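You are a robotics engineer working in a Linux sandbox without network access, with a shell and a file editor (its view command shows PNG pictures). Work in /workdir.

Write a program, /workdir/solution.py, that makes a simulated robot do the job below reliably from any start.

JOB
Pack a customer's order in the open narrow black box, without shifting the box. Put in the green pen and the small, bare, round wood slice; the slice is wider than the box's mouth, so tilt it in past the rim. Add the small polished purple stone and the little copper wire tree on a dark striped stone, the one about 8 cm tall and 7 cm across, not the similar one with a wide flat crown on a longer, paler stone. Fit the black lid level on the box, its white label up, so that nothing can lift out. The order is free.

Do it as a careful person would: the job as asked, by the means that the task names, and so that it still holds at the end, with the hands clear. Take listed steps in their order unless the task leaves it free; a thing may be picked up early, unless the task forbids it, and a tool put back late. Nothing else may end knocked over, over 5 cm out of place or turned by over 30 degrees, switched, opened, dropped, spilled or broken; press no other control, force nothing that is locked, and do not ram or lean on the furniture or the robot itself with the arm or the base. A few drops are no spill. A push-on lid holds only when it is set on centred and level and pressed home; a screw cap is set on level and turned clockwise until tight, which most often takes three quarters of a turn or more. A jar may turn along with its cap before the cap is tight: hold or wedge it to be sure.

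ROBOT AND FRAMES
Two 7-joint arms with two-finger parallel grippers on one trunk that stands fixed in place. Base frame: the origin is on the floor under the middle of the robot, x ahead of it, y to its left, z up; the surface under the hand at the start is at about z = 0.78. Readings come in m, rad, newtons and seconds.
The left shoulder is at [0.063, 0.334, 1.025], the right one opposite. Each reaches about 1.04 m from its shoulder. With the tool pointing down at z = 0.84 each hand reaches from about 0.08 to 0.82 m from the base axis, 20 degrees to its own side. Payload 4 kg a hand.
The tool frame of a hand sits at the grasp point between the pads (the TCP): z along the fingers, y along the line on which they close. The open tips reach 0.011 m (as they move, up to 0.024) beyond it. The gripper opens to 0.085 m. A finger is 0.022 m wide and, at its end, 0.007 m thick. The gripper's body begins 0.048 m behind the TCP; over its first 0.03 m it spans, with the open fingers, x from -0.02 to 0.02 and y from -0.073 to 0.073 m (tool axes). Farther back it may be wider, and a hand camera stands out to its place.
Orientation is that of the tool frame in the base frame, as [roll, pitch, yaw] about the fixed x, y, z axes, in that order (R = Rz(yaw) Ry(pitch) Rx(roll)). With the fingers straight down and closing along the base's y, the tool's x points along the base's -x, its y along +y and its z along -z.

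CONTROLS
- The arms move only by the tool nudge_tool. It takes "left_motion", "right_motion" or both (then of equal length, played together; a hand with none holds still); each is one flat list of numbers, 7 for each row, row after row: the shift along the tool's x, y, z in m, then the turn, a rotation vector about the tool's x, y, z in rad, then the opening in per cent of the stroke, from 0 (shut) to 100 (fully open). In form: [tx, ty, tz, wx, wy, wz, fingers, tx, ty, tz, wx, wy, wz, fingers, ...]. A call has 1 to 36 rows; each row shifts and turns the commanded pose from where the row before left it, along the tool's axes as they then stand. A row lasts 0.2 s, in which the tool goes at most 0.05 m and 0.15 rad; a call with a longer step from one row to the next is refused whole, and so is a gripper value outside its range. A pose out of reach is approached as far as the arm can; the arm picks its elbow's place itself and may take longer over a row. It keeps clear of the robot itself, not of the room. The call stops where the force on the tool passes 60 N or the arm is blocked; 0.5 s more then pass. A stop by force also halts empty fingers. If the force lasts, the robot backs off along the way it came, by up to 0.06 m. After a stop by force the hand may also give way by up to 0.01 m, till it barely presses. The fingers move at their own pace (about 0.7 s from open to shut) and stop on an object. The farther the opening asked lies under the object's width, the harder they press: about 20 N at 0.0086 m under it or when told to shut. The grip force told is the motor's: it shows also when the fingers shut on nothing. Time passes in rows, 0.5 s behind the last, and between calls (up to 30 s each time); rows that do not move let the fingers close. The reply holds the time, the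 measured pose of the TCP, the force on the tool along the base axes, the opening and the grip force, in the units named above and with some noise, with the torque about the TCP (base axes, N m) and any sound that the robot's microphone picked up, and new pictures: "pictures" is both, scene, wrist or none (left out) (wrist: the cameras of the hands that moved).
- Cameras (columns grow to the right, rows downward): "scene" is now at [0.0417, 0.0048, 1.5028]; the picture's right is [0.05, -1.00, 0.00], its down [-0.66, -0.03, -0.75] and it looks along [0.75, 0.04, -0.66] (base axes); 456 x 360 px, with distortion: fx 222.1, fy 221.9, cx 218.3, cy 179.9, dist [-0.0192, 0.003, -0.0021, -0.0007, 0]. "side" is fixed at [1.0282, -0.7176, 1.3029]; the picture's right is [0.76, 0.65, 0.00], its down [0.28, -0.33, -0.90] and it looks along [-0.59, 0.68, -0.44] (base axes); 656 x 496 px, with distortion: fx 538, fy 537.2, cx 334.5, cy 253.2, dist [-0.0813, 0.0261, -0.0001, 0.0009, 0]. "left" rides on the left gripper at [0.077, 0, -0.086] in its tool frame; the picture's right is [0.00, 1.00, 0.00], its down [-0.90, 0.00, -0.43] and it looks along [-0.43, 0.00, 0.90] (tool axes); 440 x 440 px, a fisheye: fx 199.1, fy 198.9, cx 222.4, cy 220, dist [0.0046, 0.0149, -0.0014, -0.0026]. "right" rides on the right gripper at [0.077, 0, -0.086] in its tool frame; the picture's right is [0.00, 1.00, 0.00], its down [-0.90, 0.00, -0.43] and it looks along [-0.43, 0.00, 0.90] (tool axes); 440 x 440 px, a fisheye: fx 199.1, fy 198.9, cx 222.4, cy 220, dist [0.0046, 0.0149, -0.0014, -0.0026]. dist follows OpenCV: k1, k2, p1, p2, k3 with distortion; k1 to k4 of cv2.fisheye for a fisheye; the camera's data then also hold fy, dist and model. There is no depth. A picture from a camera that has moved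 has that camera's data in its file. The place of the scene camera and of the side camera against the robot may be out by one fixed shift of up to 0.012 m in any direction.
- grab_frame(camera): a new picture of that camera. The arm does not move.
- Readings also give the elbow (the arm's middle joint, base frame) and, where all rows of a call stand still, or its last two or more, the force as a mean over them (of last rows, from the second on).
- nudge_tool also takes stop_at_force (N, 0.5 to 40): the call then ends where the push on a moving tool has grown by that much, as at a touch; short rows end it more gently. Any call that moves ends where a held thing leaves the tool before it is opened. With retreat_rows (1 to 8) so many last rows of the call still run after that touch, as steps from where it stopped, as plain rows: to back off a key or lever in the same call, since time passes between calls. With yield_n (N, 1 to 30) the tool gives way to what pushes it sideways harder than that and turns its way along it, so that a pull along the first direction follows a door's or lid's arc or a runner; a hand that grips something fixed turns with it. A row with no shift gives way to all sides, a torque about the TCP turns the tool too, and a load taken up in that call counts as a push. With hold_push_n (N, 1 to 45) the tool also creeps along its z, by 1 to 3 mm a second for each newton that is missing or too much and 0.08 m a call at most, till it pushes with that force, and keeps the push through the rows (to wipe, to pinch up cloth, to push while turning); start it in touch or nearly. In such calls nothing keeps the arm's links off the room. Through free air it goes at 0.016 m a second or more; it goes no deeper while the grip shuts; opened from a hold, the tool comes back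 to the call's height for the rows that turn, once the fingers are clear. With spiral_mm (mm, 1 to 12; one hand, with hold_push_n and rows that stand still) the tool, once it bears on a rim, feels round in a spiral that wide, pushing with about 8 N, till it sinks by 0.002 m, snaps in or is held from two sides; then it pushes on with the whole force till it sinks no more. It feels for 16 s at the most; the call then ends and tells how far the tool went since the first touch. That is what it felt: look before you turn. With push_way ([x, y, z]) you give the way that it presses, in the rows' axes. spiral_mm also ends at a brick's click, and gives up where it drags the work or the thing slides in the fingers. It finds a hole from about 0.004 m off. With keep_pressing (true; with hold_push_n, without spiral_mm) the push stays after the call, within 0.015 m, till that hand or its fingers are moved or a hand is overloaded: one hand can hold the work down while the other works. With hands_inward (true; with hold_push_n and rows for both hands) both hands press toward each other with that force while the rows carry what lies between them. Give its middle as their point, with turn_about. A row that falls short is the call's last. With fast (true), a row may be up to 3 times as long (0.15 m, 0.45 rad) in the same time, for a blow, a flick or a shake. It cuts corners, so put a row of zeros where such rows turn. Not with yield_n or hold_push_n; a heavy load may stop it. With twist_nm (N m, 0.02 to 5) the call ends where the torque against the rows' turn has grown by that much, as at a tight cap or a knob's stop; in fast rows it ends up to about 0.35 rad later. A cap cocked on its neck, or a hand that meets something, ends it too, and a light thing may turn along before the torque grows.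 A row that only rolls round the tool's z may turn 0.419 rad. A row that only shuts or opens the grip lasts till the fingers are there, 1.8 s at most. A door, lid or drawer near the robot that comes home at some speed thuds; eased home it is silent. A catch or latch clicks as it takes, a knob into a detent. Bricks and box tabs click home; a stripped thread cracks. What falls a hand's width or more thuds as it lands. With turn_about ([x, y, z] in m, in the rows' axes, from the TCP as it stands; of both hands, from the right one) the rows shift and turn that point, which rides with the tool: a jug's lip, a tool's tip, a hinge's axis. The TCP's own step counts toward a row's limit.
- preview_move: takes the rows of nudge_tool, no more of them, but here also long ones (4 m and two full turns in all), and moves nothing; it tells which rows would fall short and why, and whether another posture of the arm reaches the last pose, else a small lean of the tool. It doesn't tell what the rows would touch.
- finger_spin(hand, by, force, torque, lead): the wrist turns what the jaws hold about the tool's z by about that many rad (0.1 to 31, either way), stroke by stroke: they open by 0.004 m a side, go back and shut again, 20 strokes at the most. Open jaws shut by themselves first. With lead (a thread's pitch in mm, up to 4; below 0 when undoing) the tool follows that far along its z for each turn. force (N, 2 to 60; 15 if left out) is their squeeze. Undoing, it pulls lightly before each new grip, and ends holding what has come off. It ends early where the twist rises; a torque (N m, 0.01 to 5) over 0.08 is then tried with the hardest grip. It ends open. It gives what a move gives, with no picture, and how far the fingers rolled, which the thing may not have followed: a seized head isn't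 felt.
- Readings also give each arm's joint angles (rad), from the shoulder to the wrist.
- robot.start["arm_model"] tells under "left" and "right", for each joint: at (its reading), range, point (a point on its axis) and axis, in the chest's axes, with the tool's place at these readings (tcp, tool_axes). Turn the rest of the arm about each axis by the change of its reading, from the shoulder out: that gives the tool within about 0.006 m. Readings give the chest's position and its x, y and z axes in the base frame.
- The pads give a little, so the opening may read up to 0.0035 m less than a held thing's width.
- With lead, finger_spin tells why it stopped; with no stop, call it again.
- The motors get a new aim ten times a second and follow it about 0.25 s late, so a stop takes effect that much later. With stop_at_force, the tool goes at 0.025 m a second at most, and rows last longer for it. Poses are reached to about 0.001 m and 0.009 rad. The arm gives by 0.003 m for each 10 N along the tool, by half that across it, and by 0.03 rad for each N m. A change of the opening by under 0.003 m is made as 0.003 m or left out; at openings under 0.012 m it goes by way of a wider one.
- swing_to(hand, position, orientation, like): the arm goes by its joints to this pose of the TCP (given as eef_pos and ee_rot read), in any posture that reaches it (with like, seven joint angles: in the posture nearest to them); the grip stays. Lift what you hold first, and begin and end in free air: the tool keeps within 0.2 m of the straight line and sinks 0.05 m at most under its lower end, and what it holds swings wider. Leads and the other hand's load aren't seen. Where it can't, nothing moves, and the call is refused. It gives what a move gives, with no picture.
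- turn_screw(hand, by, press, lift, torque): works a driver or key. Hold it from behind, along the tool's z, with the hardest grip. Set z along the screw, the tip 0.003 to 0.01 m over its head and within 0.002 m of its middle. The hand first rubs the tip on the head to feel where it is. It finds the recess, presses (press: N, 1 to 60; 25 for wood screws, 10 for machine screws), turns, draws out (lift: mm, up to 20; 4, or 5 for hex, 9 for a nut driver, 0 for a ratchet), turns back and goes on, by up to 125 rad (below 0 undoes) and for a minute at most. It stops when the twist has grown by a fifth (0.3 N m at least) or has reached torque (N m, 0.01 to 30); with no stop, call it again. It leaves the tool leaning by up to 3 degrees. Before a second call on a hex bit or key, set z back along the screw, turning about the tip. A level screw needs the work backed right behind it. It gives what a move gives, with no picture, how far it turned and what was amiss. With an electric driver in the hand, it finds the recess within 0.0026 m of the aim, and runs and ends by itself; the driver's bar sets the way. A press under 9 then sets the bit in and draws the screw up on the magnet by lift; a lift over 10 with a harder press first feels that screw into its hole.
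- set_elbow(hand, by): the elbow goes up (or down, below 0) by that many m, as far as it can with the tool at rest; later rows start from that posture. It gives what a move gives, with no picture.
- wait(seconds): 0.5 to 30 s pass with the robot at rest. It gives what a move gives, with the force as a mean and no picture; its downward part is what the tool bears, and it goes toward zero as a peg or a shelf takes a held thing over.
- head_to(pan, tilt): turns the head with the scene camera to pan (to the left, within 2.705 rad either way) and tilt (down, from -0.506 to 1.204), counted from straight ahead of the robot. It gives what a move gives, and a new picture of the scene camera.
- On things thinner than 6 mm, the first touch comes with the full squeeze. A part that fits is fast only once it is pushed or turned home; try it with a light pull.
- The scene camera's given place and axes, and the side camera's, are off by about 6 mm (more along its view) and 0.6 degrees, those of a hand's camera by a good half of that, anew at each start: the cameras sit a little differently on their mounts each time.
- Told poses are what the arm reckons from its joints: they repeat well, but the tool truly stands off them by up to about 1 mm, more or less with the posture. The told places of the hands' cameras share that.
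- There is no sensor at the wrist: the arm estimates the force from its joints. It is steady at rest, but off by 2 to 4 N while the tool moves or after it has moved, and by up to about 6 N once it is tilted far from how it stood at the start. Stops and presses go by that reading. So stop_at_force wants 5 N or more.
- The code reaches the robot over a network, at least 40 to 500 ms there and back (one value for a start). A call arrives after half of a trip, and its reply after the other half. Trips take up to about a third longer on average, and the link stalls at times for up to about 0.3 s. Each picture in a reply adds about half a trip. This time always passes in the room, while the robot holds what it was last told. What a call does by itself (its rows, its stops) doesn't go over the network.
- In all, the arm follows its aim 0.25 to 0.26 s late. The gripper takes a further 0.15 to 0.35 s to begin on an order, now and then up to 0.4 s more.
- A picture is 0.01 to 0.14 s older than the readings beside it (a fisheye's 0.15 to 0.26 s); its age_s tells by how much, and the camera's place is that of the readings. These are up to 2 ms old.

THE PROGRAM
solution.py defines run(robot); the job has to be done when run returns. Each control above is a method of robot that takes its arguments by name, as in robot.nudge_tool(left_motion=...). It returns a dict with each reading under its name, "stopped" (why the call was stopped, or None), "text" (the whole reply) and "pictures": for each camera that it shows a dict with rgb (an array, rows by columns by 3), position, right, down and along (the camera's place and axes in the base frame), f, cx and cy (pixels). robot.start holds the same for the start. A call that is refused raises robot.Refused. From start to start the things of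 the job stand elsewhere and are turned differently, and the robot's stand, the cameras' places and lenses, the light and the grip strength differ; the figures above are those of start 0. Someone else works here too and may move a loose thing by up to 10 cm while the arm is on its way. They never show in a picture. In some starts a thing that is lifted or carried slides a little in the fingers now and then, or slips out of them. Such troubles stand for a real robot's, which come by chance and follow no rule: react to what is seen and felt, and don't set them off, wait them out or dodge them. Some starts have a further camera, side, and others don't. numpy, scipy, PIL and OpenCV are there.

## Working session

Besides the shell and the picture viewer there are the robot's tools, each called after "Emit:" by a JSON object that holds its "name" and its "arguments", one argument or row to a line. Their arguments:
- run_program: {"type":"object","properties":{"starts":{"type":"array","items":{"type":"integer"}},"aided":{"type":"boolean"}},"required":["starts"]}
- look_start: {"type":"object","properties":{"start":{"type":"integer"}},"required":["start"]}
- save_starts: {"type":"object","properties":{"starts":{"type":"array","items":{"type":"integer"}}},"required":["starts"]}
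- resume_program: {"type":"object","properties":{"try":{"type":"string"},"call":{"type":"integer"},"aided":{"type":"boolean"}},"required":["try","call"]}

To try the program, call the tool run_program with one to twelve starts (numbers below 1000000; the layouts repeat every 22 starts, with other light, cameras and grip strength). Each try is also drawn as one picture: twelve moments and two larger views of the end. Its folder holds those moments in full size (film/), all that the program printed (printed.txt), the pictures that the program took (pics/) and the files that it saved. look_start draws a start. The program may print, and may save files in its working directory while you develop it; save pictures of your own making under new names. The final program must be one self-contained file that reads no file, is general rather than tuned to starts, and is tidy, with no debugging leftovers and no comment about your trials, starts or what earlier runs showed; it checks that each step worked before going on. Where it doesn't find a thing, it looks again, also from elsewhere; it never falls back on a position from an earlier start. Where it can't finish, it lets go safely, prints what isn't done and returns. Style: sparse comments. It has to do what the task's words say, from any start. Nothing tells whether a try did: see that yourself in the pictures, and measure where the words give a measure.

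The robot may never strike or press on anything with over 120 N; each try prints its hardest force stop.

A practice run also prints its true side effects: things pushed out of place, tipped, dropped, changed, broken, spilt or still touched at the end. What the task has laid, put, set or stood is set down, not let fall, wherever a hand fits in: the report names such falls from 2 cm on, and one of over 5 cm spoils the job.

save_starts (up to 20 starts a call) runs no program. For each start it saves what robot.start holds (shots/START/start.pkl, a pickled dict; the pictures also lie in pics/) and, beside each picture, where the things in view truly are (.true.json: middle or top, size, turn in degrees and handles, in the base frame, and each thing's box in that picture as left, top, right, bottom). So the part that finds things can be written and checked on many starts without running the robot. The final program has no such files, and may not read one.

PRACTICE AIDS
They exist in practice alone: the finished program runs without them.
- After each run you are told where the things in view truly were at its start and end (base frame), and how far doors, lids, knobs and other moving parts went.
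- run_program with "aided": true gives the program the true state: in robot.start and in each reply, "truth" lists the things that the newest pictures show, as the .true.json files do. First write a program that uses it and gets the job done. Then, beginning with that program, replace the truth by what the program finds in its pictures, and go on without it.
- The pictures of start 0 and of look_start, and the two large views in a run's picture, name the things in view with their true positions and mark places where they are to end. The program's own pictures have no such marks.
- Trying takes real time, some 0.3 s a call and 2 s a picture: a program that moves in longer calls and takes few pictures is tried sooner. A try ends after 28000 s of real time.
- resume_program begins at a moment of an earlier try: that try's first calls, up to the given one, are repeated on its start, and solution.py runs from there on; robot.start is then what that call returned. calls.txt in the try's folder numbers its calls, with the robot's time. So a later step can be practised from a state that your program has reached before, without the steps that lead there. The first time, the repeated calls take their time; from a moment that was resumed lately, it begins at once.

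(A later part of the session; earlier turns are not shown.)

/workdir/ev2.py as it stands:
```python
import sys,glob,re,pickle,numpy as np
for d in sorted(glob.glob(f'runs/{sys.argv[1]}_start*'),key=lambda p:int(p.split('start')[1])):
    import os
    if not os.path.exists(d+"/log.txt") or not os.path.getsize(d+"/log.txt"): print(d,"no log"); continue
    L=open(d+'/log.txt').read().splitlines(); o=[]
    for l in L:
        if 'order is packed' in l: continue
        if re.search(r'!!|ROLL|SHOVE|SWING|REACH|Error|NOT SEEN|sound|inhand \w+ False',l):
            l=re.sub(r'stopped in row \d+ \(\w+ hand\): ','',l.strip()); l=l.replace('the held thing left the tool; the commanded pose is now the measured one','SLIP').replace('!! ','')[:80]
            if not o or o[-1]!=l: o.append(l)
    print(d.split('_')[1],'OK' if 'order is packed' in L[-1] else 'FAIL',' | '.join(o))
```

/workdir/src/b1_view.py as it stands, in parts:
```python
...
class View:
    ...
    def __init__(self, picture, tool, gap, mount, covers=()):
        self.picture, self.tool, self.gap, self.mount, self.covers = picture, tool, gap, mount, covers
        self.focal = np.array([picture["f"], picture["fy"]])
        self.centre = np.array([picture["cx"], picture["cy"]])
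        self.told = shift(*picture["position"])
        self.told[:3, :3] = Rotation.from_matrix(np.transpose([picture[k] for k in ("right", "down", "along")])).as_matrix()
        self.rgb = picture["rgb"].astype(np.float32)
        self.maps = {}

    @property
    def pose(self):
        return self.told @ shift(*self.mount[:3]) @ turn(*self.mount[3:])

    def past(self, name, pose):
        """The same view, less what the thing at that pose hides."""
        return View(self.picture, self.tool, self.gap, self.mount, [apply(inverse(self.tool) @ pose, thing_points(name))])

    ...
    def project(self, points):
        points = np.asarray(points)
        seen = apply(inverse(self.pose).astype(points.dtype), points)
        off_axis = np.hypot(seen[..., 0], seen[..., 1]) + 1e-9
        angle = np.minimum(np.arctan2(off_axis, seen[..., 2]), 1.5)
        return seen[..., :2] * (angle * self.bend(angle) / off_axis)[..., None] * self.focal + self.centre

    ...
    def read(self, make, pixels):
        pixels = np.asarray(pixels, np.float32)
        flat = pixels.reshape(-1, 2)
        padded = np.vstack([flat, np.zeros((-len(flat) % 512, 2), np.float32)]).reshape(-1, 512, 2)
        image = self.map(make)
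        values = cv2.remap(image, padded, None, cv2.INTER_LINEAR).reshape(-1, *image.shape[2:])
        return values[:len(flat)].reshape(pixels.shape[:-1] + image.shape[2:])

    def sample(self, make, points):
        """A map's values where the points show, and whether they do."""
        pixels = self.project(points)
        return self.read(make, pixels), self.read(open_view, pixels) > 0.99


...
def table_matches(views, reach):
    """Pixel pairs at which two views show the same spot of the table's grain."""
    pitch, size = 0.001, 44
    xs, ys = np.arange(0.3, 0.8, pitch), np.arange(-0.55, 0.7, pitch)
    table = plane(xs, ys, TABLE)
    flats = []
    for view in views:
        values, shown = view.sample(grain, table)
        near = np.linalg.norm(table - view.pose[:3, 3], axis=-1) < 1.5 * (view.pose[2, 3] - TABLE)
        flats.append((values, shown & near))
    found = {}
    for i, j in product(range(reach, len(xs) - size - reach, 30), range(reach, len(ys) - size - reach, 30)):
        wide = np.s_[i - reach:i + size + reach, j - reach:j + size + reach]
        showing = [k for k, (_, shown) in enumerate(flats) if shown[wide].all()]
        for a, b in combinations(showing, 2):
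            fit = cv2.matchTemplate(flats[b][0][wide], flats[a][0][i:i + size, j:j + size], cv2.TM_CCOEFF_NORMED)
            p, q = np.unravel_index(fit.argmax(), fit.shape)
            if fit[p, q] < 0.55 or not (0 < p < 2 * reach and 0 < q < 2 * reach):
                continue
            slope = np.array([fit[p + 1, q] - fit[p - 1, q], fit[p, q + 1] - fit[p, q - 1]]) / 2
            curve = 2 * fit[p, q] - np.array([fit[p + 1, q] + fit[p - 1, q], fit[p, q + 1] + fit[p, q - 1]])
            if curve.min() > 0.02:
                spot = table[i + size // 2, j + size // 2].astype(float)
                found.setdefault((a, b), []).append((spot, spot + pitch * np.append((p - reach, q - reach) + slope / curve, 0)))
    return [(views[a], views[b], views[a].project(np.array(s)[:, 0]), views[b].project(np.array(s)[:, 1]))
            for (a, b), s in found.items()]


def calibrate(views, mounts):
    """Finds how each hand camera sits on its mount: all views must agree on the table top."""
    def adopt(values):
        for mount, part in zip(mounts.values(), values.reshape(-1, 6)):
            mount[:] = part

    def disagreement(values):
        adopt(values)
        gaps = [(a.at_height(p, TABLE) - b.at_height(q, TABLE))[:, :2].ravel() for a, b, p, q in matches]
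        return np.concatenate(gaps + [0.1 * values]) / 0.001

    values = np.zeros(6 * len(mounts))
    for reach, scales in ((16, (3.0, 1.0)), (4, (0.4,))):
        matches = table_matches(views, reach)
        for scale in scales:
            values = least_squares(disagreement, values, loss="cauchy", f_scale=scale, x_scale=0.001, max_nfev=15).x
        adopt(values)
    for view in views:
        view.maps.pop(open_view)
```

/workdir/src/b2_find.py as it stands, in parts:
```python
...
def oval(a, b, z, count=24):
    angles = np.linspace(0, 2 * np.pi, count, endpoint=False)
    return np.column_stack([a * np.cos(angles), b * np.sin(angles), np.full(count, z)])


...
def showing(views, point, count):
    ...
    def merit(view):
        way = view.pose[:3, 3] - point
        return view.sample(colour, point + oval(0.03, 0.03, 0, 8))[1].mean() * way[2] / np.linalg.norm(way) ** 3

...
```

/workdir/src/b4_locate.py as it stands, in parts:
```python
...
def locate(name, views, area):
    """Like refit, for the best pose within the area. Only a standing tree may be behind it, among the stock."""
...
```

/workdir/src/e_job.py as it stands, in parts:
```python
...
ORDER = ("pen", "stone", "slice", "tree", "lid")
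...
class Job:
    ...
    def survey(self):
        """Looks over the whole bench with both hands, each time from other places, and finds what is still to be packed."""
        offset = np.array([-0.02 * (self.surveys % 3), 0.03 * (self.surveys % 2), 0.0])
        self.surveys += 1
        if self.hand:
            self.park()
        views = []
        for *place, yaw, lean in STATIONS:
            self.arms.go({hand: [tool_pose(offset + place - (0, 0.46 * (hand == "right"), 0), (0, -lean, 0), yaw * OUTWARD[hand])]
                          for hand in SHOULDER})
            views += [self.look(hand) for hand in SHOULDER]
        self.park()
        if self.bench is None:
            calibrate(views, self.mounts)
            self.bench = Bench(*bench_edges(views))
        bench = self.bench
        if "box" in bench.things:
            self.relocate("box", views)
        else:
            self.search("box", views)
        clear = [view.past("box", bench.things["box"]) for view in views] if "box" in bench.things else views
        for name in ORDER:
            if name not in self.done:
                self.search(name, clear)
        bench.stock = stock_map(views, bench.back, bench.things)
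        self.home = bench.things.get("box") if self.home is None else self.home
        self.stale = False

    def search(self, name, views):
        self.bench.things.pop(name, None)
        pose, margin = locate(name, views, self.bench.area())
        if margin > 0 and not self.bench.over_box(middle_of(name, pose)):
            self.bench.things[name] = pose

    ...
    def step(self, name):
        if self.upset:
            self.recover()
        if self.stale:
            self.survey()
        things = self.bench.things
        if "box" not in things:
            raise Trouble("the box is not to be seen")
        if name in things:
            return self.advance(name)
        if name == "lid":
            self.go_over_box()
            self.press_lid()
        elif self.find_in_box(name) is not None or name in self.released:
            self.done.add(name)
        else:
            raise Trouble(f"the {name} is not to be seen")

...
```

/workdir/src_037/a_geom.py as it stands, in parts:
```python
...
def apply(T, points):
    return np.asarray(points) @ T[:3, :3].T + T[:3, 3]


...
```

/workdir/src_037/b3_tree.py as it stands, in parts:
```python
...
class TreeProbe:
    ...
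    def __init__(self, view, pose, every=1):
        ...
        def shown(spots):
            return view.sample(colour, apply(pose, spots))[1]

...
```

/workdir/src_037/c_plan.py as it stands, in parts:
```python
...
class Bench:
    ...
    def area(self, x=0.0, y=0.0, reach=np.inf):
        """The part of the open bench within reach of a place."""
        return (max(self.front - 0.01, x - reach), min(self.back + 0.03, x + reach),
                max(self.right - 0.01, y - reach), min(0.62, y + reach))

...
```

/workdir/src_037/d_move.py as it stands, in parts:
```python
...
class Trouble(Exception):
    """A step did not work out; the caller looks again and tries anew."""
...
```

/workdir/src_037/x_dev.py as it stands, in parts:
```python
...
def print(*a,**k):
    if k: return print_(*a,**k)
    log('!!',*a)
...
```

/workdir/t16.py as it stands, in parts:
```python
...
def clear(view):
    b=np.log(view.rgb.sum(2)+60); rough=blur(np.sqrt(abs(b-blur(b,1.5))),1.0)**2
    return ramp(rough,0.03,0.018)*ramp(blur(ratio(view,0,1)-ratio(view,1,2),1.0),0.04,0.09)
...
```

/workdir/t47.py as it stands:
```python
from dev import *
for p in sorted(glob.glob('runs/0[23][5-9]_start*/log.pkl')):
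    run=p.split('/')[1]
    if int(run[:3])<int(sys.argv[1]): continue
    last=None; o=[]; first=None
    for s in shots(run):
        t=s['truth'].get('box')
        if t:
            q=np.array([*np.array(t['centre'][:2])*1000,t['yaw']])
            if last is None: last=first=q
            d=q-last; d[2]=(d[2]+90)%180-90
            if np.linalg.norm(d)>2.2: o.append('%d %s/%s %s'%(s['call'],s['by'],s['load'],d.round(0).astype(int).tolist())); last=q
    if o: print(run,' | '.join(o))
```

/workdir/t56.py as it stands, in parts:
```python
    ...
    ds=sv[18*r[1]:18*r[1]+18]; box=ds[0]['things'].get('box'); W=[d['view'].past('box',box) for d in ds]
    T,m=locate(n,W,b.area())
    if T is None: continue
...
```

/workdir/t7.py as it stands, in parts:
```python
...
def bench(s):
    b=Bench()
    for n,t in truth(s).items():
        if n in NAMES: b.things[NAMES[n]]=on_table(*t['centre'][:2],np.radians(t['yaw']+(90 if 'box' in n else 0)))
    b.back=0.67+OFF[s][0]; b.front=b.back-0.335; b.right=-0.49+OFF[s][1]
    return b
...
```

Emit:
{"name": "run_program", "arguments": {
  "starts": [53,54,55,56,57,58,59,60,61,62,63,64],
  "aided": true
}}

```text
start 53: the program ran to its end; ended at 600 s after 251 calls; force stops 0; side effects: none; picture: runs/038_start53/film.png
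truly, at the start (base frame, m): pen middle [0.5, -0.108, 0.785], turned 49.0 degrees; black packing box middle [0.425, 0.083, 0.828], turned 22.0 degrees; small wood slice middle [0.588, -0.238, 0.787], turned 170.0 degrees; little copper tree middle [0.602, 0.028, 0.82], turned 119.0 degrees; tumbled amethyst middle [0.481, -0.334, 0.787], turned -42.0 degrees; black packing box lid middle [0.559, 0.438, 0.794], turned -104.0 degrees
truly, at the end (base frame, m): pen middle [0.446, 0.08, 0.789], turned -82.0 degrees; black packing box middle [0.43, 0.084, 0.828], turned 19.0 degrees; small wood slice middle [0.412, 0.114, 0.818], turned -80.0 degrees; little copper tree middle [0.436, 0.048, 0.831], turned 97.0 degrees; tumbled amethyst middle [0.402, 0.129, 0.791], turned 18.0 degrees; black packing box lid middle [0.43, 0.083, 0.866], turned -161.0 degrees

start 54: the program ran to its end; ended at 639 s after 254 calls; force stops 0; side effects: none; picture: runs/038_start54/film.png
truly, at the start (base frame, m): pen middle [0.566, -0.295, 0.785], turned 42.0 degrees; black packing box middle [0.627, 0.096, 0.828], turned -2.0 degrees; small wood slice middle [0.597, -0.138, 0.787], turned -24.0 degrees; little copper tree middle [0.761, 0.046, 0.82], turned -90.0 degrees; tumbled amethyst middle [0.454, -0.291, 0.787], turned -129.0 degrees; black packing box lid middle [0.479, 0.366, 0.794], turned -53.0 degrees
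truly, at the end (base frame, m): pen middle [0.637, 0.095, 0.788], turned 101.0 degrees; black packing box middle [0.625, 0.094, 0.828], turned -2.0 degrees; small wood slice middle [0.625, 0.128, 0.808], turned 109.0 degrees; little copper tree middle [0.619, 0.063, 0.828], turned 66.0 degrees; tumbled amethyst middle [0.641, 0.156, 0.791], turned -15.0 degrees; black packing box lid middle [0.626, 0.095, 0.866], turned -2.0 degrees

start 55: the program ran to its end; ended at 541 s after 167 calls; force stops 0; side effects: none; picture: runs/038_start55/film.png
truly, at the start (base frame, m): pen middle [0.617, -0.209, 0.785], turned 48.0 degrees; black packing box middle [0.627, 0.054, 0.828], turned 164.0 degrees; small wood slice middle [0.59, -0.331, 0.787], turned -17.0 degrees; little copper tree middle [0.761, 0.096, 0.82], turned -90.0 degrees; tumbled amethyst middle [0.667, -0.327, 0.787], turned 7.0 degrees; black packing box lid middle [0.55, 0.384, 0.794], turned -6.0 degrees; small bead plant middle [0.742, 0.014, 0.815], turned -90.0 degrees; flat copper tree middle [0.758, 0.189, 0.821], turned -90.0 degrees; trailing bead plant middle [0.753, 0.303, 0.837], turned -90.0 degrees
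truly, at the end (base frame, m): pen middle [0.631, 0.048, 0.789], turned -93.0 degrees; black packing box middle [0.625, 0.053, 0.828], turned 164.0 degrees; small wood slice middle [0.633, 0.085, 0.809], turned -122.0 degrees; little copper tree middle [0.609, 0.016, 0.829], turned 53.0 degrees; tumbled amethyst middle [0.652, 0.109, 0.791], turned 172.0 degrees; black packing box lid middle [0.626, 0.053, 0.866], turned -15.0 degrees; tree pendant in its resin mould middle [0.755, 0.655, 0.786], turned -90.0 degrees

start 56: the program ran to its end; ended at 422 s after 169 calls; force stops 0; side effects: none; picture: runs/038_start56/film.png
truly, at the start (base frame, m): pen middle [0.434, -0.168, 0.785], turned 17.0 degrees; black packing box middle [0.438, 0.058, 0.828], turned -133.0 degrees; small wood slice middle [0.588, -0.223, 0.787], turned 43.0 degrees; little copper tree middle [0.59, 0.043, 0.82], turned -60.0 degrees; tumbled amethyst middle [0.446, -0.283, 0.787], turned -150.0 degrees; black packing box lid middle [0.592, 0.438, 0.794], turned 90.0 degrees
truly, at the end (base frame, m): pen middle [0.425, 0.04, 0.788], turned -41.0 degrees; black packing box middle [0.438, 0.06, 0.828], turned -132.0 degrees; small wood slice middle [0.412, 0.082, 0.81], turned -151.0 degrees; little copper tree middle [0.465, 0.036, 0.829], turned 134.0 degrees; tumbled amethyst middle [0.386, 0.097, 0.791], turned -142.0 degrees; black packing box lid middle [0.437, 0.059, 0.866], turned 48.0 degrees

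start 57: the program ran to its end; ended at 431 s after 133 calls; force stops 0; side effects: none; picture: runs/038_start57/film.png
truly, at the start (base frame, m): pen middle [0.427, -0.39, 0.785], turned -83.0 degrees; black packing box middle [0.586, -0.017, 0.828], turned 80.0 degrees; small wood slice middle [0.442, -0.237, 0.787], turned -23.0 degrees; little copper tree middle [0.617, 0.182, 0.82], turned 29.0 degrees; tumbled amethyst middle [0.62, -0.319, 0.787], turned 75.0 degrees; black packing box lid middle [0.416, 0.251, 0.794], turned 176.0 degrees
truly, at the end (base frame, m): pen middle [0.592, -0.024, 0.789], turned -29.0 degrees; black packing box middle [0.588, -0.015, 0.828], turned 79.0 degrees; small wood slice middle [0.618, -0.022, 0.81], turned -177.0 degrees; little copper tree middle [0.549, -0.012, 0.832], turned -29.0 degrees; tumbled amethyst middle [0.638, -0.024, 0.791], turned -107.0 degrees; black packing box lid middle [0.588, -0.015, 0.866], turned 79.0 degrees

start 58: the program ran to its end; ended at 429 s after 150 calls; force stops 0; side effects: none; picture: runs/038_start58/film.png
truly, at the start (base frame, m): pen middle [0.543, -0.02, 0.785], turned -166.0 degrees; black packing box middle [0.567, 0.085, 0.828], turned 116.0 degrees; small wood slice middle [0.505, -0.182, 0.787], turned 6.0 degrees; little copper tree middle [0.811, 0.047, 0.82], turned -90.0 degrees; tumbled amethyst middle [0.628, -0.407, 0.787], turned 22.0 degrees; black packing box lid middle [0.493, 0.355, 0.794], turned 6.0 degrees
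truly, at the end (base frame, m): pen middle [0.563, 0.076, 0.789], turned 42.0 degrees; black packing box middle [0.566, 0.084, 0.828], turned 116.0 degrees; small wood slice middle [0.593, 0.099, 0.811], turned 64.0 degrees; little copper tree middle [0.528, 0.072, 0.829], turned 5.0 degrees; tumbled amethyst middle [0.614, 0.111, 0.795], turned -68.0 degrees; black packing box lid middle [0.566, 0.085, 0.866], turned 116.0 degrees

start 59: the program ran to its end; ended at 345 s after 125 calls; force stops 0; side effects: none; picture: runs/038_start59/film.png
truly, at the start (base frame, m): pen middle [0.5, -0.012, 0.785], turned -167.0 degrees; black packing box middle [0.438, 0.138, 0.828], turned -169.0 degrees; small wood slice middle [0.579, -0.341, 0.787], turned -123.0 degrees; little copper tree middle [0.571, 0.214, 0.82], turned -163.0 degrees; tumbled amethyst middle [0.364, -0.263, 0.787], turned -105.0 degrees; black packing box lid middle [0.421, 0.415, 0.794], turned 73.0 degrees; garnet chip tree middle [0.712, -0.091, 0.821], turned -90.0 degrees; jade carving middle [0.72, -0.308, 0.854], turned -90.0 degrees; bead lavender pot middle [0.707, -0.227, 0.833], turned -90.0 degrees; amber chip tree middle [0.744, -0.169, 0.862], turned -90.0 degrees; white pitted pebble middle [0.718, -0.309, 0.822], turned -90.0 degrees; trailing bead plant middle [0.703, 0.303, 0.837], turned -90.0 degrees; flat copper tree middle [0.708, 0.189, 0.821], turned -90.0 degrees; small bead plant middle [0.692, 0.015, 0.815], turned -90.0 degrees; black chip tree middle [0.776, -0.037, 0.838], turned -90.0 degrees
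truly, at the end (base frame, m): pen middle [0.441, 0.141, 0.789], turned -94.0 degrees; black packing box middle [0.438, 0.136, 0.828], turned -169.0 degrees; small wood slice middle [0.444, 0.105, 0.81], turned 12.0 degrees; little copper tree middle [0.428, 0.174, 0.831], turned -96.0 degrees; tumbled amethyst middle [0.461, 0.101, 0.791], turned -21.0 degrees; black packing box lid middle [0.438, 0.136, 0.866], turned 11.0 degrees; tree pendant in its resin mould middle [0.705, 0.655, 0.786], turned -90.0 degrees

start 60: the program ran to its end; ended at 501 s after 184 calls; force stops 0; side effects: none; picture: runs/038_start60/film.png
truly, at the start (base frame, m): pen middle [0.535, -0.051, 0.785], turned -177.0 degrees; black packing box middle [0.501, 0.087, 0.828], turned 166.0 degrees; small wood slice middle [0.661, 0.067, 0.787], turned -100.0 degrees; little copper tree middle [0.811, 0.096, 0.82], turned -90.0 degrees; tumbled amethyst middle [0.675, -0.091, 0.787], turned 141.0 degrees; black packing box lid middle [0.532, 0.271, 0.794], turned 60.0 degrees
truly, at the end (base frame, m): pen middle [0.489, 0.082, 0.789], turned 64.0 degrees; black packing box middle [0.5, 0.085, 0.828], turned 166.0 degrees; small wood slice middle [0.501, 0.114, 0.816], turned -1.0 degrees; little copper tree middle [0.494, 0.049, 0.832], turned 67.0 degrees; tumbled amethyst middle [0.503, 0.143, 0.794], turned -176.0 degrees; black packing box lid middle [0.5, 0.085, 0.866], turned -15.0 degrees

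start 61: the program ran to its end; ended at 391 s after 166 calls; force stops 0; side effects: none; picture: runs/038_start61/film.png
truly, at the start (base frame, m): pen middle [0.452, -0.355, 0.785], turned -23.0 degrees; black packing box middle [0.47, 0.231, 0.828], turned 32.0 degrees; small wood slice middle [0.426, -0.047, 0.787], turned 21.0 degrees; little copper tree middle [0.632, 0.056, 0.82], turned -91.0 degrees; tumbled amethyst middle [0.653, -0.103, 0.787], turned 75.0 degrees; black packing box lid middle [0.514, 0.448, 0.794], turned 51.0 degrees; trailing bead plant middle [0.753, 0.253, 0.837], turned -90.0 degrees
truly, at the end (base frame, m): pen middle [0.465, 0.235, 0.788], turned 100.0 degrees; black packing box middle [0.469, 0.23, 0.828], turned 31.0 degrees; small wood slice middle [0.486, 0.205, 0.809], turned -23.0 degrees; little copper tree middle [0.442, 0.262, 0.83], turned -90.0 degrees; tumbled amethyst middle [0.489, 0.188, 0.794], turned 115.0 degrees; black packing box lid middle [0.469, 0.23, 0.866], turned 31.0 degrees

start 62: the simulator could not run this start; take another

start 63: the program ran to its end; ended at 476 s after 161 calls; force stops 0; side effects: none; picture: runs/038_start63/film.png
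truly, at the start (base frame, m): pen middle [0.562, -0.242, 0.785], turned -178.0 degrees; black packing box middle [0.556, 0.089, 0.828], turned 69.0 degrees; small wood slice middle [0.542, -0.147, 0.787], turned -98.0 degrees; little copper tree middle [0.614, -0.048, 0.82], turned -129.0 degrees; tumbled amethyst middle [0.566, -0.301, 0.787], turned -66.0 degrees; black packing box lid middle [0.482, 0.297, 0.794], turned 91.0 degrees; trailing bead plant middle [0.753, 0.253, 0.837], turned -90.0 degrees
truly, at the end (base frame, m): pen middle [0.558, 0.082, 0.789], turned 150.0 degrees; black packing box middle [0.556, 0.089, 0.828], turned 70.0 degrees; small wood slice middle [0.528, 0.094, 0.814], turned -39.0 degrees; little copper tree middle [0.59, 0.079, 0.833], turned 151.0 degrees; tumbled amethyst middle [0.511, 0.091, 0.796], turned 144.0 degrees; black packing box lid middle [0.556, 0.088, 0.866], turned 70.0 degrees

start 64: the program did not end by itself; ended at 39 s after 30 calls; force stops 0; side effects: none; picture: runs/038_start64/film.png
truly, at the start (base frame, m): pen middle [0.429, -0.041, 0.785], turned 57.0 degrees; black packing box middle [0.617, 0.11, 0.828], turned -11.0 degrees; small wood slice middle [0.552, -0.319, 0.787], turned 164.0 degrees; little copper tree middle [0.761, 0.096, 0.82], turned -90.0 degrees; tumbled amethyst middle [0.397, -0.351, 0.787], turned 127.0 degrees; black packing box lid middle [0.636, 0.492, 0.794], turned 86.0 degrees
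truly, at the end (base frame, m): pen middle [0.429, -0.041, 0.785], turned 57.0 degrees; black packing box middle [0.617, 0.11, 0.828], turned -11.0 degrees; small wood slice middle [0.552, -0.319, 0.787], turned 164.0 degrees; little copper tree middle [0.761, 0.096, 0.82], turned -90.0 degrees; tumbled amethyst middle [0.397, -0.351, 0.787], turned 127.0 degrees; black packing box lid middle [0.636, 0.492, 0.794], turned 86.0 degrees; tree pendant in its resin mould middle [0.755, 0.655, 0.786], turned -90.0 degrees
```

```bash
cd /workdir; ls -la runs/038_start64 runs/038_start62 2>&1 | head -40; cat runs/038_start64/printed.txt; cat runs/038_start64/log.txt | cut -c1-200; tail -4 runs/038_start64/calls.txt; tail -3 runs/038_start64/trace.txt | cut -c1-300; df -h /workdir /tmp; du -sh runs; free -m; ps aux --sort=-%cpu | head -5 | cut -c1-150
```

```text
runs/038_start62:
total 136
drwxr-xr-x   4 agent agent  4096 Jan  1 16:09 .
drwxr-xr-x 155 agent agent  4096 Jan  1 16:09 ..
drwxr-xr-x   2 agent agent 12288 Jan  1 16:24 .link
-rw-r--r--   1 agent agent  2747 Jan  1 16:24 log.txt
drwxr-xr-x   2 agent agent  4096 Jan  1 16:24 pics
-rw-r--r--   1 agent agent     0 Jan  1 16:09 printed.txt
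-rw-r--r--   1 agent agent 85978 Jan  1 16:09 solution.py
-rw-r--r--   1 agent agent 17440 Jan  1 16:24 trace.txt

runs/038_start64:
total 1160
drwxr-xr-x   4 agent agent    4096 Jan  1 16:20 .
drwxr-xr-x 155 agent agent    4096 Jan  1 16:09 ..
-rw-r--r--   1 agent agent     610 Jan  1  1970 calls.txt
drwxr-xr-x   2 agent agent    4096 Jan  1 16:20 film
-rw-r--r--   1 agent agent 1076223 Jan  1  1970 film.png
-rw-r--r--   1 agent agent       0 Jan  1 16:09 log.txt
drwxr-xr-x   2 agent agent    4096 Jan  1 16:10 pics
-rw-r--r--   1 agent agent       0 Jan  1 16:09 printed.txt
-rw-r--r--   1 agent agent   85978 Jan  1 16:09 solution.py
-rw-r--r--   1 agent agent    3364 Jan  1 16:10 trace.txt
27 32.6 s nudge_tool
28 32.7 s grab_frame
29 32.8 s grab_frame
30 38.7 s nudge_tool
 28 grab_ t0.0
 29 grab_ t0.0
 30 nudge t38.7 l rows 26 f85.2 pos [0.3617, 0.6802, 1.0018] gap 0.0851 grip 0.0 F [0.7, -0.6, 1.7] q [-0.38, 0.46, 0.74, 1.52, -0.32, 1.29, 0.3] r rows 26 f85.2 pos [0.3607, -0.6804, 1.0003] gap 0.0851 grip 0.1 F [-1.4, -0.1, -2.4] q [-0.62, 0.41, 0.35, 1.51, -0.14, 1.25, 0.14]
Filesystem      Size  Used Avail Use% Mounted on
/dev/vda        252G   13G   69G  16% /
/dev/vda        252G   13G   69G  16% /
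11G	runs
               total        used        free      shared  buff/cache   available
Mem:            3984         309        3742          13         114        3675
Swap:              0           0           0
USER       PID %CPU %MEM    VSZ   RSS TTY      STAT START   TIME COMMAND
root        51  0.7  0.0      0     0 ?        S    00:34   7:06 [kswapd0]
root         1  0.3  0.3  66372 14048 ?        S<Ll 00:34   3:31 /process_api --firecracker-init --addr 0.0.0.0:2024 --max-ws-buffer-size 32768 --bloc
root     31197  0.1  0.0      0     0 ?        I    16:31   0:04 [kdamond.0]
```

```bash
cd /workdir && for d in runs/038_start*; do echo -n "$d: "; stat -c %y $d/log.txt 2>/dev/null | cut -c12-19; done; sed -i 's/for d in sorted(glob.glob(f.runs\/{sys.argv\[1\]}_start\*.),key=lambda p:int(p.split(.start.)\[1\])):/&\n    import os\n    if not os.path.exists(d+"\/log.txt") or not os.path.getsize(d+"\/log.txt"): print(d,"no log"); continue/' ev2.py; python3 ev2.py 038
```

```text
runs/038_start53: 16:34:11
runs/038_start54: 16:36:38
runs/038_start55: 16:33:49
runs/038_start56: 16:32:09
runs/038_start57: 16:32:33
runs/038_start58: 16:32:18
runs/038_start59: 16:31:49
runs/038_start60: 16:33:30
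runs/038_start61: 16:32:53
runs/038_start62: 16:24:28
runs/038_start63: 16:33:05
runs/038_start64: 16:09:50
start53 OK 39 pen: SLIP | 115 slice: SLIP | 156 slice: SLIP
start54 OK 33 pen: the pen has moved | 113 tree: SLIP | 154 tree: SLIP | 206 tree: the tree has moved | 241 The box was nudged; sliding it back.
start55 OK 49 pen: the pen has moved | 107 SHOVE tree None inf None
start56 OK 59 stone: the fingers missed the stone
start57 OK 
start58 OK 33 pen: the pen has moved
start59 OK 
start60 OK 59 stone: the fingers missed the stone
start61 OK 40 pen: SLIP
start62 FAIL 73 slice: SLIP | 113 slice: SLIP
start63 OK 50 stone: the stone is not where it was
runs/038_start64 no log
```

```bash
cd /workdir && python3 - <<'E'
p='src/b1_view.py'; s=open(p).read()
s=s.replace('''        self.rgb = picture["rgb"].astype(np.float32)
        self.maps = {}
''','''        self.maps = {}

    @property
    def rgb(self):
        return self.picture["rgb"].astype(np.float32)
''')
s=s.replace('''    def sample(self, make, points):''','''    def shows(self, points):
        return self.read(open_view, self.project(points)) > 0.99

    def sample(self, make, points):''')
s=s.replace("        flats.append((values, shown & near))","        flats.append((np.int8(127 * values), shown & near))")
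s=s.replace("""            fit = cv2.matchTemplate(flats[b][0][wide], flats[a][0][i:i + size, j:j + size], cv2.TM_CCOEFF_NORMED)
""","""            patch = np.float32(flats[a][0][i:i + size, j:j + size])
            fit = cv2.matchTemplate(np.float32(flats[b][0][wide]), patch, cv2.TM_CCOEFF_NORMED)
""")
s=s.replace("        view.maps.pop(open_view)\n","        view.maps.clear()\n")
open(p,'w').write(s)
p='src/b2_find.py'; s=open(p).read()
s=s.replace("view.sample(colour, point + oval(0.03, 0.03, 0, 8))[1].mean()","view.shows(point + oval(0.03, 0.03, 0, 8)).mean()")
open(p,'w').write(s)
p='src/b3_tree.py'; s=open(p).read()
s=s.replace("return view.sample(colour, apply(pose, spots))[1]","return view.shows(apply(pose, spots))")
open(p,'w').write(s)
p='src/e_job.py'; s=open(p).read()
s=s.replace('''        clear = [view.past("box", bench.things["box"]) for view in views] if "box" in bench.things else views
        for name in ORDER:
            if name not in self.done:
                self.search(name, clear)
''','''        if "box" not in bench.things:
            raise Trouble("the box is not to be seen")
        for name in ORDER:
            if name not in self.done:
                self.search(name, [view.past("box", bench.things["box"]) for view in views])
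''')
s=s.replace('''        self.home = bench.things.get("box") if self.home is None else self.home
''','''        self.home = bench.things["box"] if self.home is None else self.home
''')
s=s.replace('''        things = self.bench.things
        if "box" not in things:
            raise Trouble("the box is not to be seen")
        if name in things:
''','''        if name in self.bench.things:
''')
open(p,'w').write(s)
s=open('t60.py').read()
s=s.replace("W=[v.past('box',box) for v in V]; mem('past')\n","").replace("locate(n,W,b.area())","locate(n,[v.past('box',box) for v in V],b.area())").replace("del V,W","del V").replace("mem('cal')","mem('cal'); print({h:(x*1000).round(2) for h,x in m.items()})")
open('t60.py','w').write(s)
E
./build.sh final; python3 t60.py; ./build.sh; python3 - <<'E'
import pickle,numpy as np
S=pickle.load(open('v/s18.pkl','rb')); print({d['cam']:(d['mount']*1000).round(2) for d in S})
E
grep -h -B4 -A1 "missed the stone" runs/038_start56/log.txt runs/038_start60/log.txt | cut -c1-200; grep -E '^ ?5[4-9] ' runs/038_start56/trace.txt runs/038_start60/trace.txt -h | cut -c1-130; grep -A6 "SHOVE" runs/038_start55/log.txt | cut -c1-200
```

```text
start 10 MB peak 10 now cpu 0.0
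import 91 MB peak 92 now cpu 0.5
load 101 MB peak 102 now cpu 0.5
views 103 MB peak 103 now cpu 0.5
cal 225 MB peak 166 now cpu 14.4
{'left': array([ 3.36, -1.72, -6.11, -3.3 ,  1.16, -0.88]), 'right': array([ 2.79,  1.74, -6.51, -3.  ,  2.5 , -3.01])}
edges 225 MB peak 189 now cpu 15.1
box 225 MB peak 210 now cpu 15.6
pen[ 0.4289 -0.0402]0.372 271 MB peak 211 now cpu 16.3
stone[ 0.3979 -0.3502]0.428 271 MB peak 253 now cpu 16.6
slice[ 0.5535 -0.3174]0.403 271 MB peak 211 now cpu 17.0
tree[0.7605 0.0975]0.118 271 MB peak 211 now cpu 19.3
lid[0.6355 0.4922]0.338 271 MB peak 253 now cpu 19.8
stock 271 MB peak 253 now cpu 19.9
del 271 MB peak 209 now cpu 19.9
plan 271 MB peak 209 now cpu 20.9
{'left': array([ 3.36, -1.72, -6.11, -3.31,  1.16, -0.88]), 'right': array([ 2.8 ,  1.75, -6.51, -2.98,  2.5 , -3.01])}
 50   see stone True true off [-0.4, -1.1, 0.0] -6.9° tilt 0/0
 52   see stone True true off [-1.3, -0.3, 0.0] -2.0° tilt 0/0
 54   table -1.2
 59   grasp False 0.0 32.5
 59 !! stone: the fingers missed the stone
 90   see box True true off [-0.8, 0.1, -0.5] 0.3° tilt 0/0
--
 50   see stone True true off [-1.1, -0.8, 0.0] -7.1° tilt 0/0
 52   see stone True true off [-1.7, -1.4, 0.0] -8.1° tilt 0/0
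 54   table 0.0
 59   grasp False 0.0 33.1
 59 !! stone: the fingers missed the stone
 90   see box True true off [1.1, -1.2, -0.5] 0.2° tilt 0/0
 54 nudge t116.9 r rows 6 f45.0 pos [0.4515, -0.279, 0.8032] gap 0.0452 grip 0.0 F [0.1, -0.3, 0.1] q [0.28, 0.7, 0.12, 1.76, 0.03
 55 nudge t118.1 r rows 3 f45.0 pos [0.4513, -0.279, 0.8066] gap 0.0452 grip 0.0 F [0.1, -0.4, 0.1] q [0.28, 0.69, 0.12, 1.76, 0.0
 56 nudge t119.7 r rows 2 f18.0 pos [0.4508, -0.2795, 0.8071] gap 0.0184 grip 0.1 F [-0.8, -0.9, -1.2] q [0.28, 0.69, 0.12, 1.76, 
 57 nudge t120.8 r rows 2 f13.0 pos [0.4508, -0.2795, 0.8071] gap 0.0131 grip 0.0 F [-0.8, -0.9, -1.2] q [0.28, 0.69, 0.12, 1.76, 
 58 nudge t122.2 r rows 2 f8.0 pos [0.4508, -0.2794, 0.8071] gap 0.0084 grip 0.2 F [-0.8, -0.9, -1.2] q [0.28, 0.69, 0.12, 1.76, 0
 59 nudge t123.6 r rows 2 f0.0 pos [0.4508, -0.2795, 0.8071] gap 0.0000 grip 32.5 F [-0.9, -1.0, -1.2] q [0.28, 0.69, 0.12, 1.76, 
 54 nudge t137.7 r rows 6 f45.0 pos [0.669, -0.089, 0.8033] gap 0.0456 grip 0.7 F [-1.3, -1.9, 6.6] q [0.62, 0.96, 0.29, 1.18, -0.
 55 nudge t139.3 r rows 3 f45.0 pos [0.6685, -0.089, 0.8045] gap 0.0451 grip 0.0 F [0.3, -2.0, 0.7] q [0.61, 0.96, 0.28, 1.18, -0.
 56 nudge t141.2 r rows 2 f18.0 pos [0.6688, -0.089, 0.8059] gap 0.0185 grip 0.6 F [-0.9, -0.7, 3.1] q [0.61, 0.96, 0.28, 1.18, -0
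 57 nudge t143.5 r rows 2 f13.0 pos [0.6689, -0.0895, 0.8058] gap 0.0132 grip 0.1 F [-1.0, -1.0, 3.9] q [0.61, 0.96, 0.28, 1.18, -
 58 nudge t145.2 r rows 2 f8.0 pos [0.669, -0.0904, 0.8058] gap 0.0084 grip 0.0 F [-0.8, -1.9, 3.9] q [0.61, 0.96, 0.28, 1.18, -0.
 59 nudge t147.0 r rows 2 f0.0 pos [0.6689, -0.0892, 0.8055] gap 0.0000 grip 33.1 F [1.0, -0.6, 2.9] q [0.61, 0.96, 0.28, 1.18, -0
107 SHOVE tree None inf None
107 PICK tree left cost 10.3 via end 1 [0.761 0.096] lean 14 w 45
111   see tree True true off [-0.8, 0.1, 0.5] 3.9° tilt 0/0
113   see tree True true off [-0.3, 0.1, 0.5] 4.4° tilt 0/0
116   grasp True 0.0448 17.7
120   release tree bottom -1.5 gap 0.0448
125   see box True true off [0.9, -0.7, -0.5] 0.5° tilt 0/0
```

```bash
cd /workdir && grep -h "survey" runs/038_start56/log.txt runs/038_start60/log.txt | grep -o "^ *[0-9]* \|'stone': [^]]*]" | paste - -; python3 t47.py 38; grep -h -A12 "tree: SLIP\|tree: stopped" runs/038_start54/log.txt | cut -c1-220 | grep -v "stop:" | head -50
```

```text
 29 	'stone': [0.447, -0.282]
 90 	'stone': [0.434, -0.205]
 30 	'stone': [0.675, -0.091]
 90 	'stone': [0.624, -0.105]
038_start53 206 look_into_box/None [5, 2, -3]
038_start54 118 survey/None [-10, 2, -5] | 241 check_load/lid [-1, -2, 0] | 245 press_lid/None [9, -1, 5]
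038_start55 155 check_load/lid [-2, -1, 0]
038_start56 125 look_into_box/None [-1, 2, 1]
038_start57 121 check_load/lid [2, 2, -1]
113 !! tree: stopped in row 7 (left hand): the held thing left the tool; the commanded pose is now the measured one
113   release tree bottom 90.6 gap 0.0408
144   see box True true off [0.9, -0.3, -0.5] -0.1° tilt 0/0
144 survey [ 0.38   0.716 -0.43 ] {'box': [0.617, 0.097], 'tree': [0.709, 0.059], 'lid': [0.479, 0.365]}
146   see box True true off [1.0, 1.4, -0.5] -0.1° tilt 0/0
146   in_box slice True 32 [34.1, 2.3, 29.0]
146 PICK tree left cost 7.6 via end 1 [0.709 0.059] lean 15 w 65
148   see tree True true off [-1.4, 0.4, 0.5] -0.4° tilt 0/0
150   see tree True true off [-1.7, 0.4, 0.5] -1.5° tilt 0/0
153   grasp True 0.0652 18.5
154 !! tree: stopped in row 5 (left hand): the held thing left the tool; the commanded pose is now the measured one
154   release tree bottom 75.8 gap 0.06
185   see box True true off [0.9, -0.2, -0.5] 0.0° tilt 0/0
185 survey [ 0.38   0.716 -0.43 ] {'box': [0.617, 0.097], 'tree': [0.709, 0.057], 'lid': [0.479, 0.365]}
187   see box True true off [1.3, 1.1, -0.5] -0.0° tilt 0/0
187   in_box slice True 32 [34.4, 2.1, 29.0]
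187 PICK tree left cost 8.5 via end 1 [0.709 0.057] lean 15 w 65
189   see tree True true off [-1.5, -3.3, 0.5] 8.3° tilt 0/0
191   see tree True true off [-0.5, -4.2, 0.5] 19.7° tilt 0/0
194   grasp True 0.0652 17.6
199   release tree bottom 1.4 gap 0.064
204   see box True true off [1.1, 0.6, -0.5] 0.9° tilt 0/0
204   in_box slice True 32 [34.2, 2.2, 29.0]
```

Emit:
{"name": "run_program", "arguments": {
  "starts": [62,64,65,66,67,68,69,70,71,72],
  "aided": true
}}

```text
start 62: the program ran to its end; ended at 312 s after 124 calls; force stops 0; side effects: none; picture: runs/039_start62/film.png
truly, at the start (base frame, m): pen middle [0.469, -0.121, 0.785], turned -55.0 degrees; black packing box middle [0.494, 0.118, 0.828], turned -147.0 degrees; small wood slice middle [0.525, -0.25, 0.787], turned 157.0 degrees; little copper tree middle [0.581, -0.098, 0.82], turned -176.0 degrees; tumbled amethyst middle [0.445, -0.397, 0.787], turned 151.0 degrees; black packing box lid middle [0.435, 0.319, 0.794], turned 44.0 degrees; garnet chip tree middle [0.712, -0.141, 0.821], turned -90.0 degrees; amber chip tree middle [0.744, -0.219, 0.862], turned -90.0 degrees; bead lavender pot middle [0.707, -0.277, 0.833], turned -90.0 degrees; small bead plant middle [0.692, -0.036, 0.815], turned -90.0 degrees; jade carving middle [0.72, -0.358, 0.854], turned -90.0 degrees; black chip tree middle [0.776, -0.087, 0.838], turned -90.0 degrees; white pitted pebble middle [0.718, -0.359, 0.822], turned -90.0 degrees
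truly, at the end (base frame, m): pen middle [0.482, 0.103, 0.788], turned -60.0 degrees; black packing box middle [0.494, 0.117, 0.828], turned -147.0 degrees; small wood slice middle [0.476, 0.145, 0.809], turned 110.0 degrees; little copper tree middle [0.515, 0.089, 0.831], turned 114.0 degrees; tumbled amethyst middle [0.459, 0.171, 0.793], turned -172.0 degrees; black packing box lid middle [0.493, 0.116, 0.866], turned 33.0 degrees; tree pendant in its resin mould middle [0.705, 0.605, 0.786], turned -90.0 degrees

start 64: the program ran to its end; ended at 396 s after 184 calls; force stops 0; side effects: none; picture: runs/039_start64/film.png
truly, at the start (base frame, m): pen middle [0.429, -0.041, 0.785], turned 57.0 degrees; black packing box middle [0.617, 0.11, 0.828], turned -11.0 degrees; small wood slice middle [0.552, -0.319, 0.787], turned 164.0 degrees; little copper tree middle [0.761, 0.096, 0.82], turned -90.0 degrees; tumbled amethyst middle [0.397, -0.351, 0.787], turned 127.0 degrees; black packing box lid middle [0.636, 0.492, 0.794], turned 86.0 degrees
truly, at the end (base frame, m): pen middle [0.612, 0.103, 0.789], turned 86.0 degrees; black packing box middle [0.616, 0.107, 0.828], turned -11.0 degrees; small wood slice middle [0.62, 0.13, 0.811], turned -178.0 degrees; little copper tree middle [0.614, 0.07, 0.833], turned 57.0 degrees; tumbled amethyst middle [0.634, 0.163, 0.791], turned 167.0 degrees; black packing box lid middle [0.615, 0.106, 0.866], turned -11.0 degrees; tree pendant in its resin mould middle [0.755, 0.655, 0.786], turned -90.0 degrees

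start 65: the program ran to its end; ended at 558 s after 248 calls; force stops 0; side effects: none; picture: runs/039_start65/film.png
truly, at the start (base frame, m): pen middle [0.45, -0.247, 0.785], turned 18.0 degrees; black packing box middle [0.4, 0.026, 0.828], turned 109.0 degrees; small wood slice middle [0.434, -0.384, 0.787], turned 179.0 degrees; little copper tree middle [0.598, 0.038, 0.82], turned -97.0 degrees; tumbled amethyst middle [0.517, -0.126, 0.787], turned 40.0 degrees; black packing box lid middle [0.501, 0.438, 0.794], turned 49.0 degrees; garnet chip tree middle [0.712, -0.141, 0.821], turned -90.0 degrees; flat copper tree middle [0.708, 0.139, 0.821], turned -90.0 degrees; amber chip tree middle [0.744, -0.219, 0.862], turned -90.0 degrees; trailing bead plant middle [0.703, 0.253, 0.837], turned -90.0 degrees; bead lavender pot middle [0.707, -0.277, 0.833], turned -90.0 degrees; small bead plant middle [0.692, -0.036, 0.815], turned -90.0 degrees; jade carving middle [0.72, -0.358, 0.854], turned -90.0 degrees; white pitted pebble middle [0.718, -0.359, 0.822], turned -90.0 degrees
truly, at the end (base frame, m): pen middle [0.401, 0.029, 0.79], turned 13.0 degrees; black packing box middle [0.395, 0.026, 0.828], turned 107.0 degrees; small wood slice middle [0.37, 0.02, 0.811], turned 55.0 degrees; little copper tree middle [0.431, 0.028, 0.832], turned 179.0 degrees; tumbled amethyst middle [0.335, -0.002, 0.794], turned -26.0 degrees; black packing box lid middle [0.396, 0.026, 0.866], turned 107.0 degrees; tree pendant in its resin mould middle [0.705, 0.605, 0.786], turned -90.0 degrees

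start 66: the program ran to its end; ended at 375 s after 162 calls; force stops 0; side effects: none; picture: runs/039_start66/film.png
truly, at the start (base frame, m): pen middle [0.515, -0.192, 0.785], turned 157.0 degrees; black packing box middle [0.562, -0.025, 0.828], turned -9.0 degrees; small wood slice middle [0.666, -0.368, 0.787], turned -21.0 degrees; little copper tree middle [0.761, -0.004, 0.82], turned -90.0 degrees; tumbled amethyst middle [0.537, -0.356, 0.787], turned 48.0 degrees; black packing box lid middle [0.537, 0.321, 0.794], turned -24.0 degrees; jade carving middle [0.77, -0.408, 0.854], turned -90.0 degrees; trailing bead plant middle [0.753, 0.203, 0.837], turned -90.0 degrees; bead lavender pot middle [0.757, -0.327, 0.833], turned -90.0 degrees; garnet chip tree middle [0.762, -0.191, 0.821], turned -90.0 degrees; amber chip tree middle [0.794, -0.269, 0.862], turned -90.0 degrees; white pitted pebble middle [0.768, -0.409, 0.822], turned -90.0 degrees; flat copper tree middle [0.758, 0.089, 0.821], turned -90.0 degrees
truly, at the end (base frame, m): pen middle [0.561, -0.02, 0.788], turned -120.0 degrees; black packing box middle [0.562, -0.025, 0.828], turned -9.0 degrees; small wood slice middle [0.559, -0.057, 0.808], turned -63.0 degrees; little copper tree middle [0.562, 0.013, 0.831], turned -127.0 degrees; tumbled amethyst middle [0.549, -0.075, 0.791], turned -10.0 degrees; black packing box lid middle [0.562, -0.025, 0.866], turned -9.0 degrees

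start 67: the program ran to its end; ended at 383 s after 153 calls; force stops 0; side effects: none; picture: runs/039_start67/film.png
truly, at the start (base frame, m): pen middle [0.502, -0.057, 0.785], turned 137.0 degrees; black packing box middle [0.492, 0.283, 0.828], turned -18.0 degrees; small wood slice middle [0.63, -0.13, 0.787], turned 175.0 degrees; little copper tree middle [0.665, 0.058, 0.82], turned 1.0 degrees; tumbled amethyst middle [0.45, -0.321, 0.787], turned -99.0 degrees; black packing box lid middle [0.5, 0.111, 0.794], turned -78.0 degrees; garnet chip tree middle [0.762, -0.141, 0.821], turned -90.0 degrees; trailing bead plant middle [0.753, 0.253, 0.837], turned -90.0 degrees; small bead plant middle [0.742, -0.036, 0.815], turned -90.0 degrees
truly, at the end (base frame, m): pen middle [0.466, 0.289, 0.788], turned -109.0 degrees; black packing box middle [0.49, 0.282, 0.828], turned -17.0 degrees; small wood slice middle [0.496, 0.311, 0.813], turned 138.0 degrees; little copper tree middle [0.482, 0.243, 0.826], turned 53.0 degrees; tumbled amethyst middle [0.501, 0.336, 0.793], turned -48.0 degrees; black packing box lid middle [0.491, 0.282, 0.866], turned -17.0 degrees

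start 68: the program ran to its end; ended at 303 s after 136 calls; force stops 0; side effects: none; picture: runs/039_start68/film.png
truly, at the start (base frame, m): pen middle [0.434, -0.027, 0.785], turned 31.0 degrees; black packing box middle [0.55, 0.05, 0.828], turned 0.0 degrees; small wood slice middle [0.639, -0.023, 0.787], turned -75.0 degrees; little copper tree middle [0.666, 0.094, 0.82], turned -141.0 degrees; tumbled amethyst middle [0.454, -0.404, 0.787], turned -37.0 degrees; black packing box lid middle [0.458, 0.254, 0.794], turned 9.0 degrees; garnet chip tree middle [0.762, -0.141, 0.821], turned -90.0 degrees; small bead plant middle [0.742, -0.036, 0.815], turned -90.0 degrees; amber chip tree middle [0.794, -0.219, 0.862], turned -90.0 degrees; bead lavender pot middle [0.757, -0.277, 0.833], turned -90.0 degrees
truly, at the end (base frame, m): pen middle [0.548, 0.058, 0.788], turned 68.0 degrees; black packing box middle [0.55, 0.051, 0.828], turned 0.0 degrees; small wood slice middle [0.549, 0.018, 0.81], turned -109.0 degrees; little copper tree middle [0.544, 0.09, 0.831], turned -121.0 degrees; tumbled amethyst middle [0.547, 0.002, 0.791], turned -8.0 degrees; black packing box lid middle [0.55, 0.051, 0.866], turned 0.0 degrees

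start 69: the program ran to its end; ended at 386 s after 150 calls; force stops 0; side effects: none; picture: runs/039_start69/film.png
truly, at the start (base frame, m): pen middle [0.515, -0.043, 0.785], turned -60.0 degrees; black packing box middle [0.576, 0.098, 0.828], turned -100.0 degrees; small wood slice middle [0.51, -0.216, 0.787], turned -12.0 degrees; little copper tree middle [0.811, 0.096, 0.82], turned -90.0 degrees; tumbled amethyst middle [0.602, -0.047, 0.787], turned 119.0 degrees; black packing box lid middle [0.575, 0.358, 0.794], turned 32.0 degrees
truly, at the end (base frame, m): pen middle [0.573, 0.074, 0.789], turned 171.0 degrees; black packing box middle [0.577, 0.098, 0.828], turned -100.0 degrees; small wood slice middle [0.552, 0.101, 0.811], turned -161.0 degrees; little copper tree middle [0.613, 0.097, 0.827], turned 147.0 degrees; tumbled amethyst middle [0.518, 0.118, 0.791], turned -102.0 degrees; black packing box lid middle [0.577, 0.097, 0.866], turned 80.0 degrees

start 70: the program ran to its end; ended at 361 s after 164 calls; force stops 0; side effects: none; picture: runs/039_start70/film.png
truly, at the start (base frame, m): pen middle [0.537, -0.123, 0.785], turned -94.0 degrees; black packing box middle [0.428, 0.058, 0.828], turned -7.0 degrees; small wood slice middle [0.632, -0.1, 0.787], turned -70.0 degrees; little copper tree middle [0.554, 0.038, 0.82], turned -102.0 degrees; tumbled amethyst middle [0.533, -0.262, 0.787], turned 50.0 degrees; black packing box lid middle [0.58, 0.227, 0.794], turned 136.0 degrees
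truly, at the end (base frame, m): pen middle [0.43, 0.057, 0.788], turned -116.0 degrees; black packing box middle [0.428, 0.056, 0.828], turned -7.0 degrees; small wood slice middle [0.424, 0.025, 0.81], turned -118.0 degrees; little copper tree middle [0.429, 0.089, 0.831], turned -118.0 degrees; tumbled amethyst middle [0.415, -0.006, 0.794], turned 15.0 degrees; black packing box lid middle [0.429, 0.056, 0.866], turned 173.0 degrees; tree pendant in its resin mould middle [0.755, 0.655, 0.786], turned -90.0 degrees

start 71: the program ran to its end; ended at 344 s after 147 calls; force stops 0; side effects: none; picture: runs/039_start71/film.png
truly, at the start (base frame, m): pen middle [0.606, -0.251, 0.785], turned 108.0 degrees; black packing box middle [0.633, 0.026, 0.828], turned -147.0 degrees; small wood slice middle [0.474, 0.018, 0.787], turned 138.0 degrees; little copper tree middle [0.811, 0.096, 0.82], turned -90.0 degrees; tumbled amethyst middle [0.668, -0.203, 0.787], turned 72.0 degrees; black packing box lid middle [0.585, 0.255, 0.794], turned 80.0 degrees
truly, at the end (base frame, m): pen middle [0.628, 0.021, 0.789], turned 105.0 degrees; black packing box middle [0.633, 0.025, 0.828], turned -148.0 degrees; small wood slice middle [0.649, 0.001, 0.809], turned 107.0 degrees; little copper tree middle [0.605, 0.056, 0.831], turned -90.0 degrees; tumbled amethyst middle [0.661, -0.02, 0.791], turned 28.0 degrees; black packing box lid middle [0.633, 0.025, 0.866], turned 32.0 degrees

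start 72: the program ran to its end; ended at 314 s after 134 calls; force stops 0; side effects: none; picture: runs/039_start72/film.png
truly, at the start (base frame, m): pen middle [0.519, -0.165, 0.785], turned 155.0 degrees; black packing box middle [0.588, -0.049, 0.828], turned -92.0 degrees; small wood slice middle [0.633, -0.39, 0.787], turned -161.0 degrees; little copper tree middle [0.639, -0.141, 0.82], turned 97.0 degrees; tumbled amethyst middle [0.497, -0.363, 0.787], turned 163.0 degrees; black packing box lid middle [0.652, 0.421, 0.794], turned -3.0 degrees; trailing bead plant middle [0.753, 0.203, 0.837], turned -90.0 degrees
truly, at the end (base frame, m): pen middle [0.587, -0.08, 0.788], turned 179.0 degrees; black packing box middle [0.591, -0.055, 0.828], turned -91.0 degrees; small wood slice middle [0.62, -0.051, 0.815], turned 157.0 degrees; little copper tree middle [0.554, -0.053, 0.824], turned -15.0 degrees; tumbled amethyst middle [0.64, -0.049, 0.791], turned -100.0 degrees; black packing box lid middle [0.592, -0.055, 0.866], turned 89.0 degrees
```

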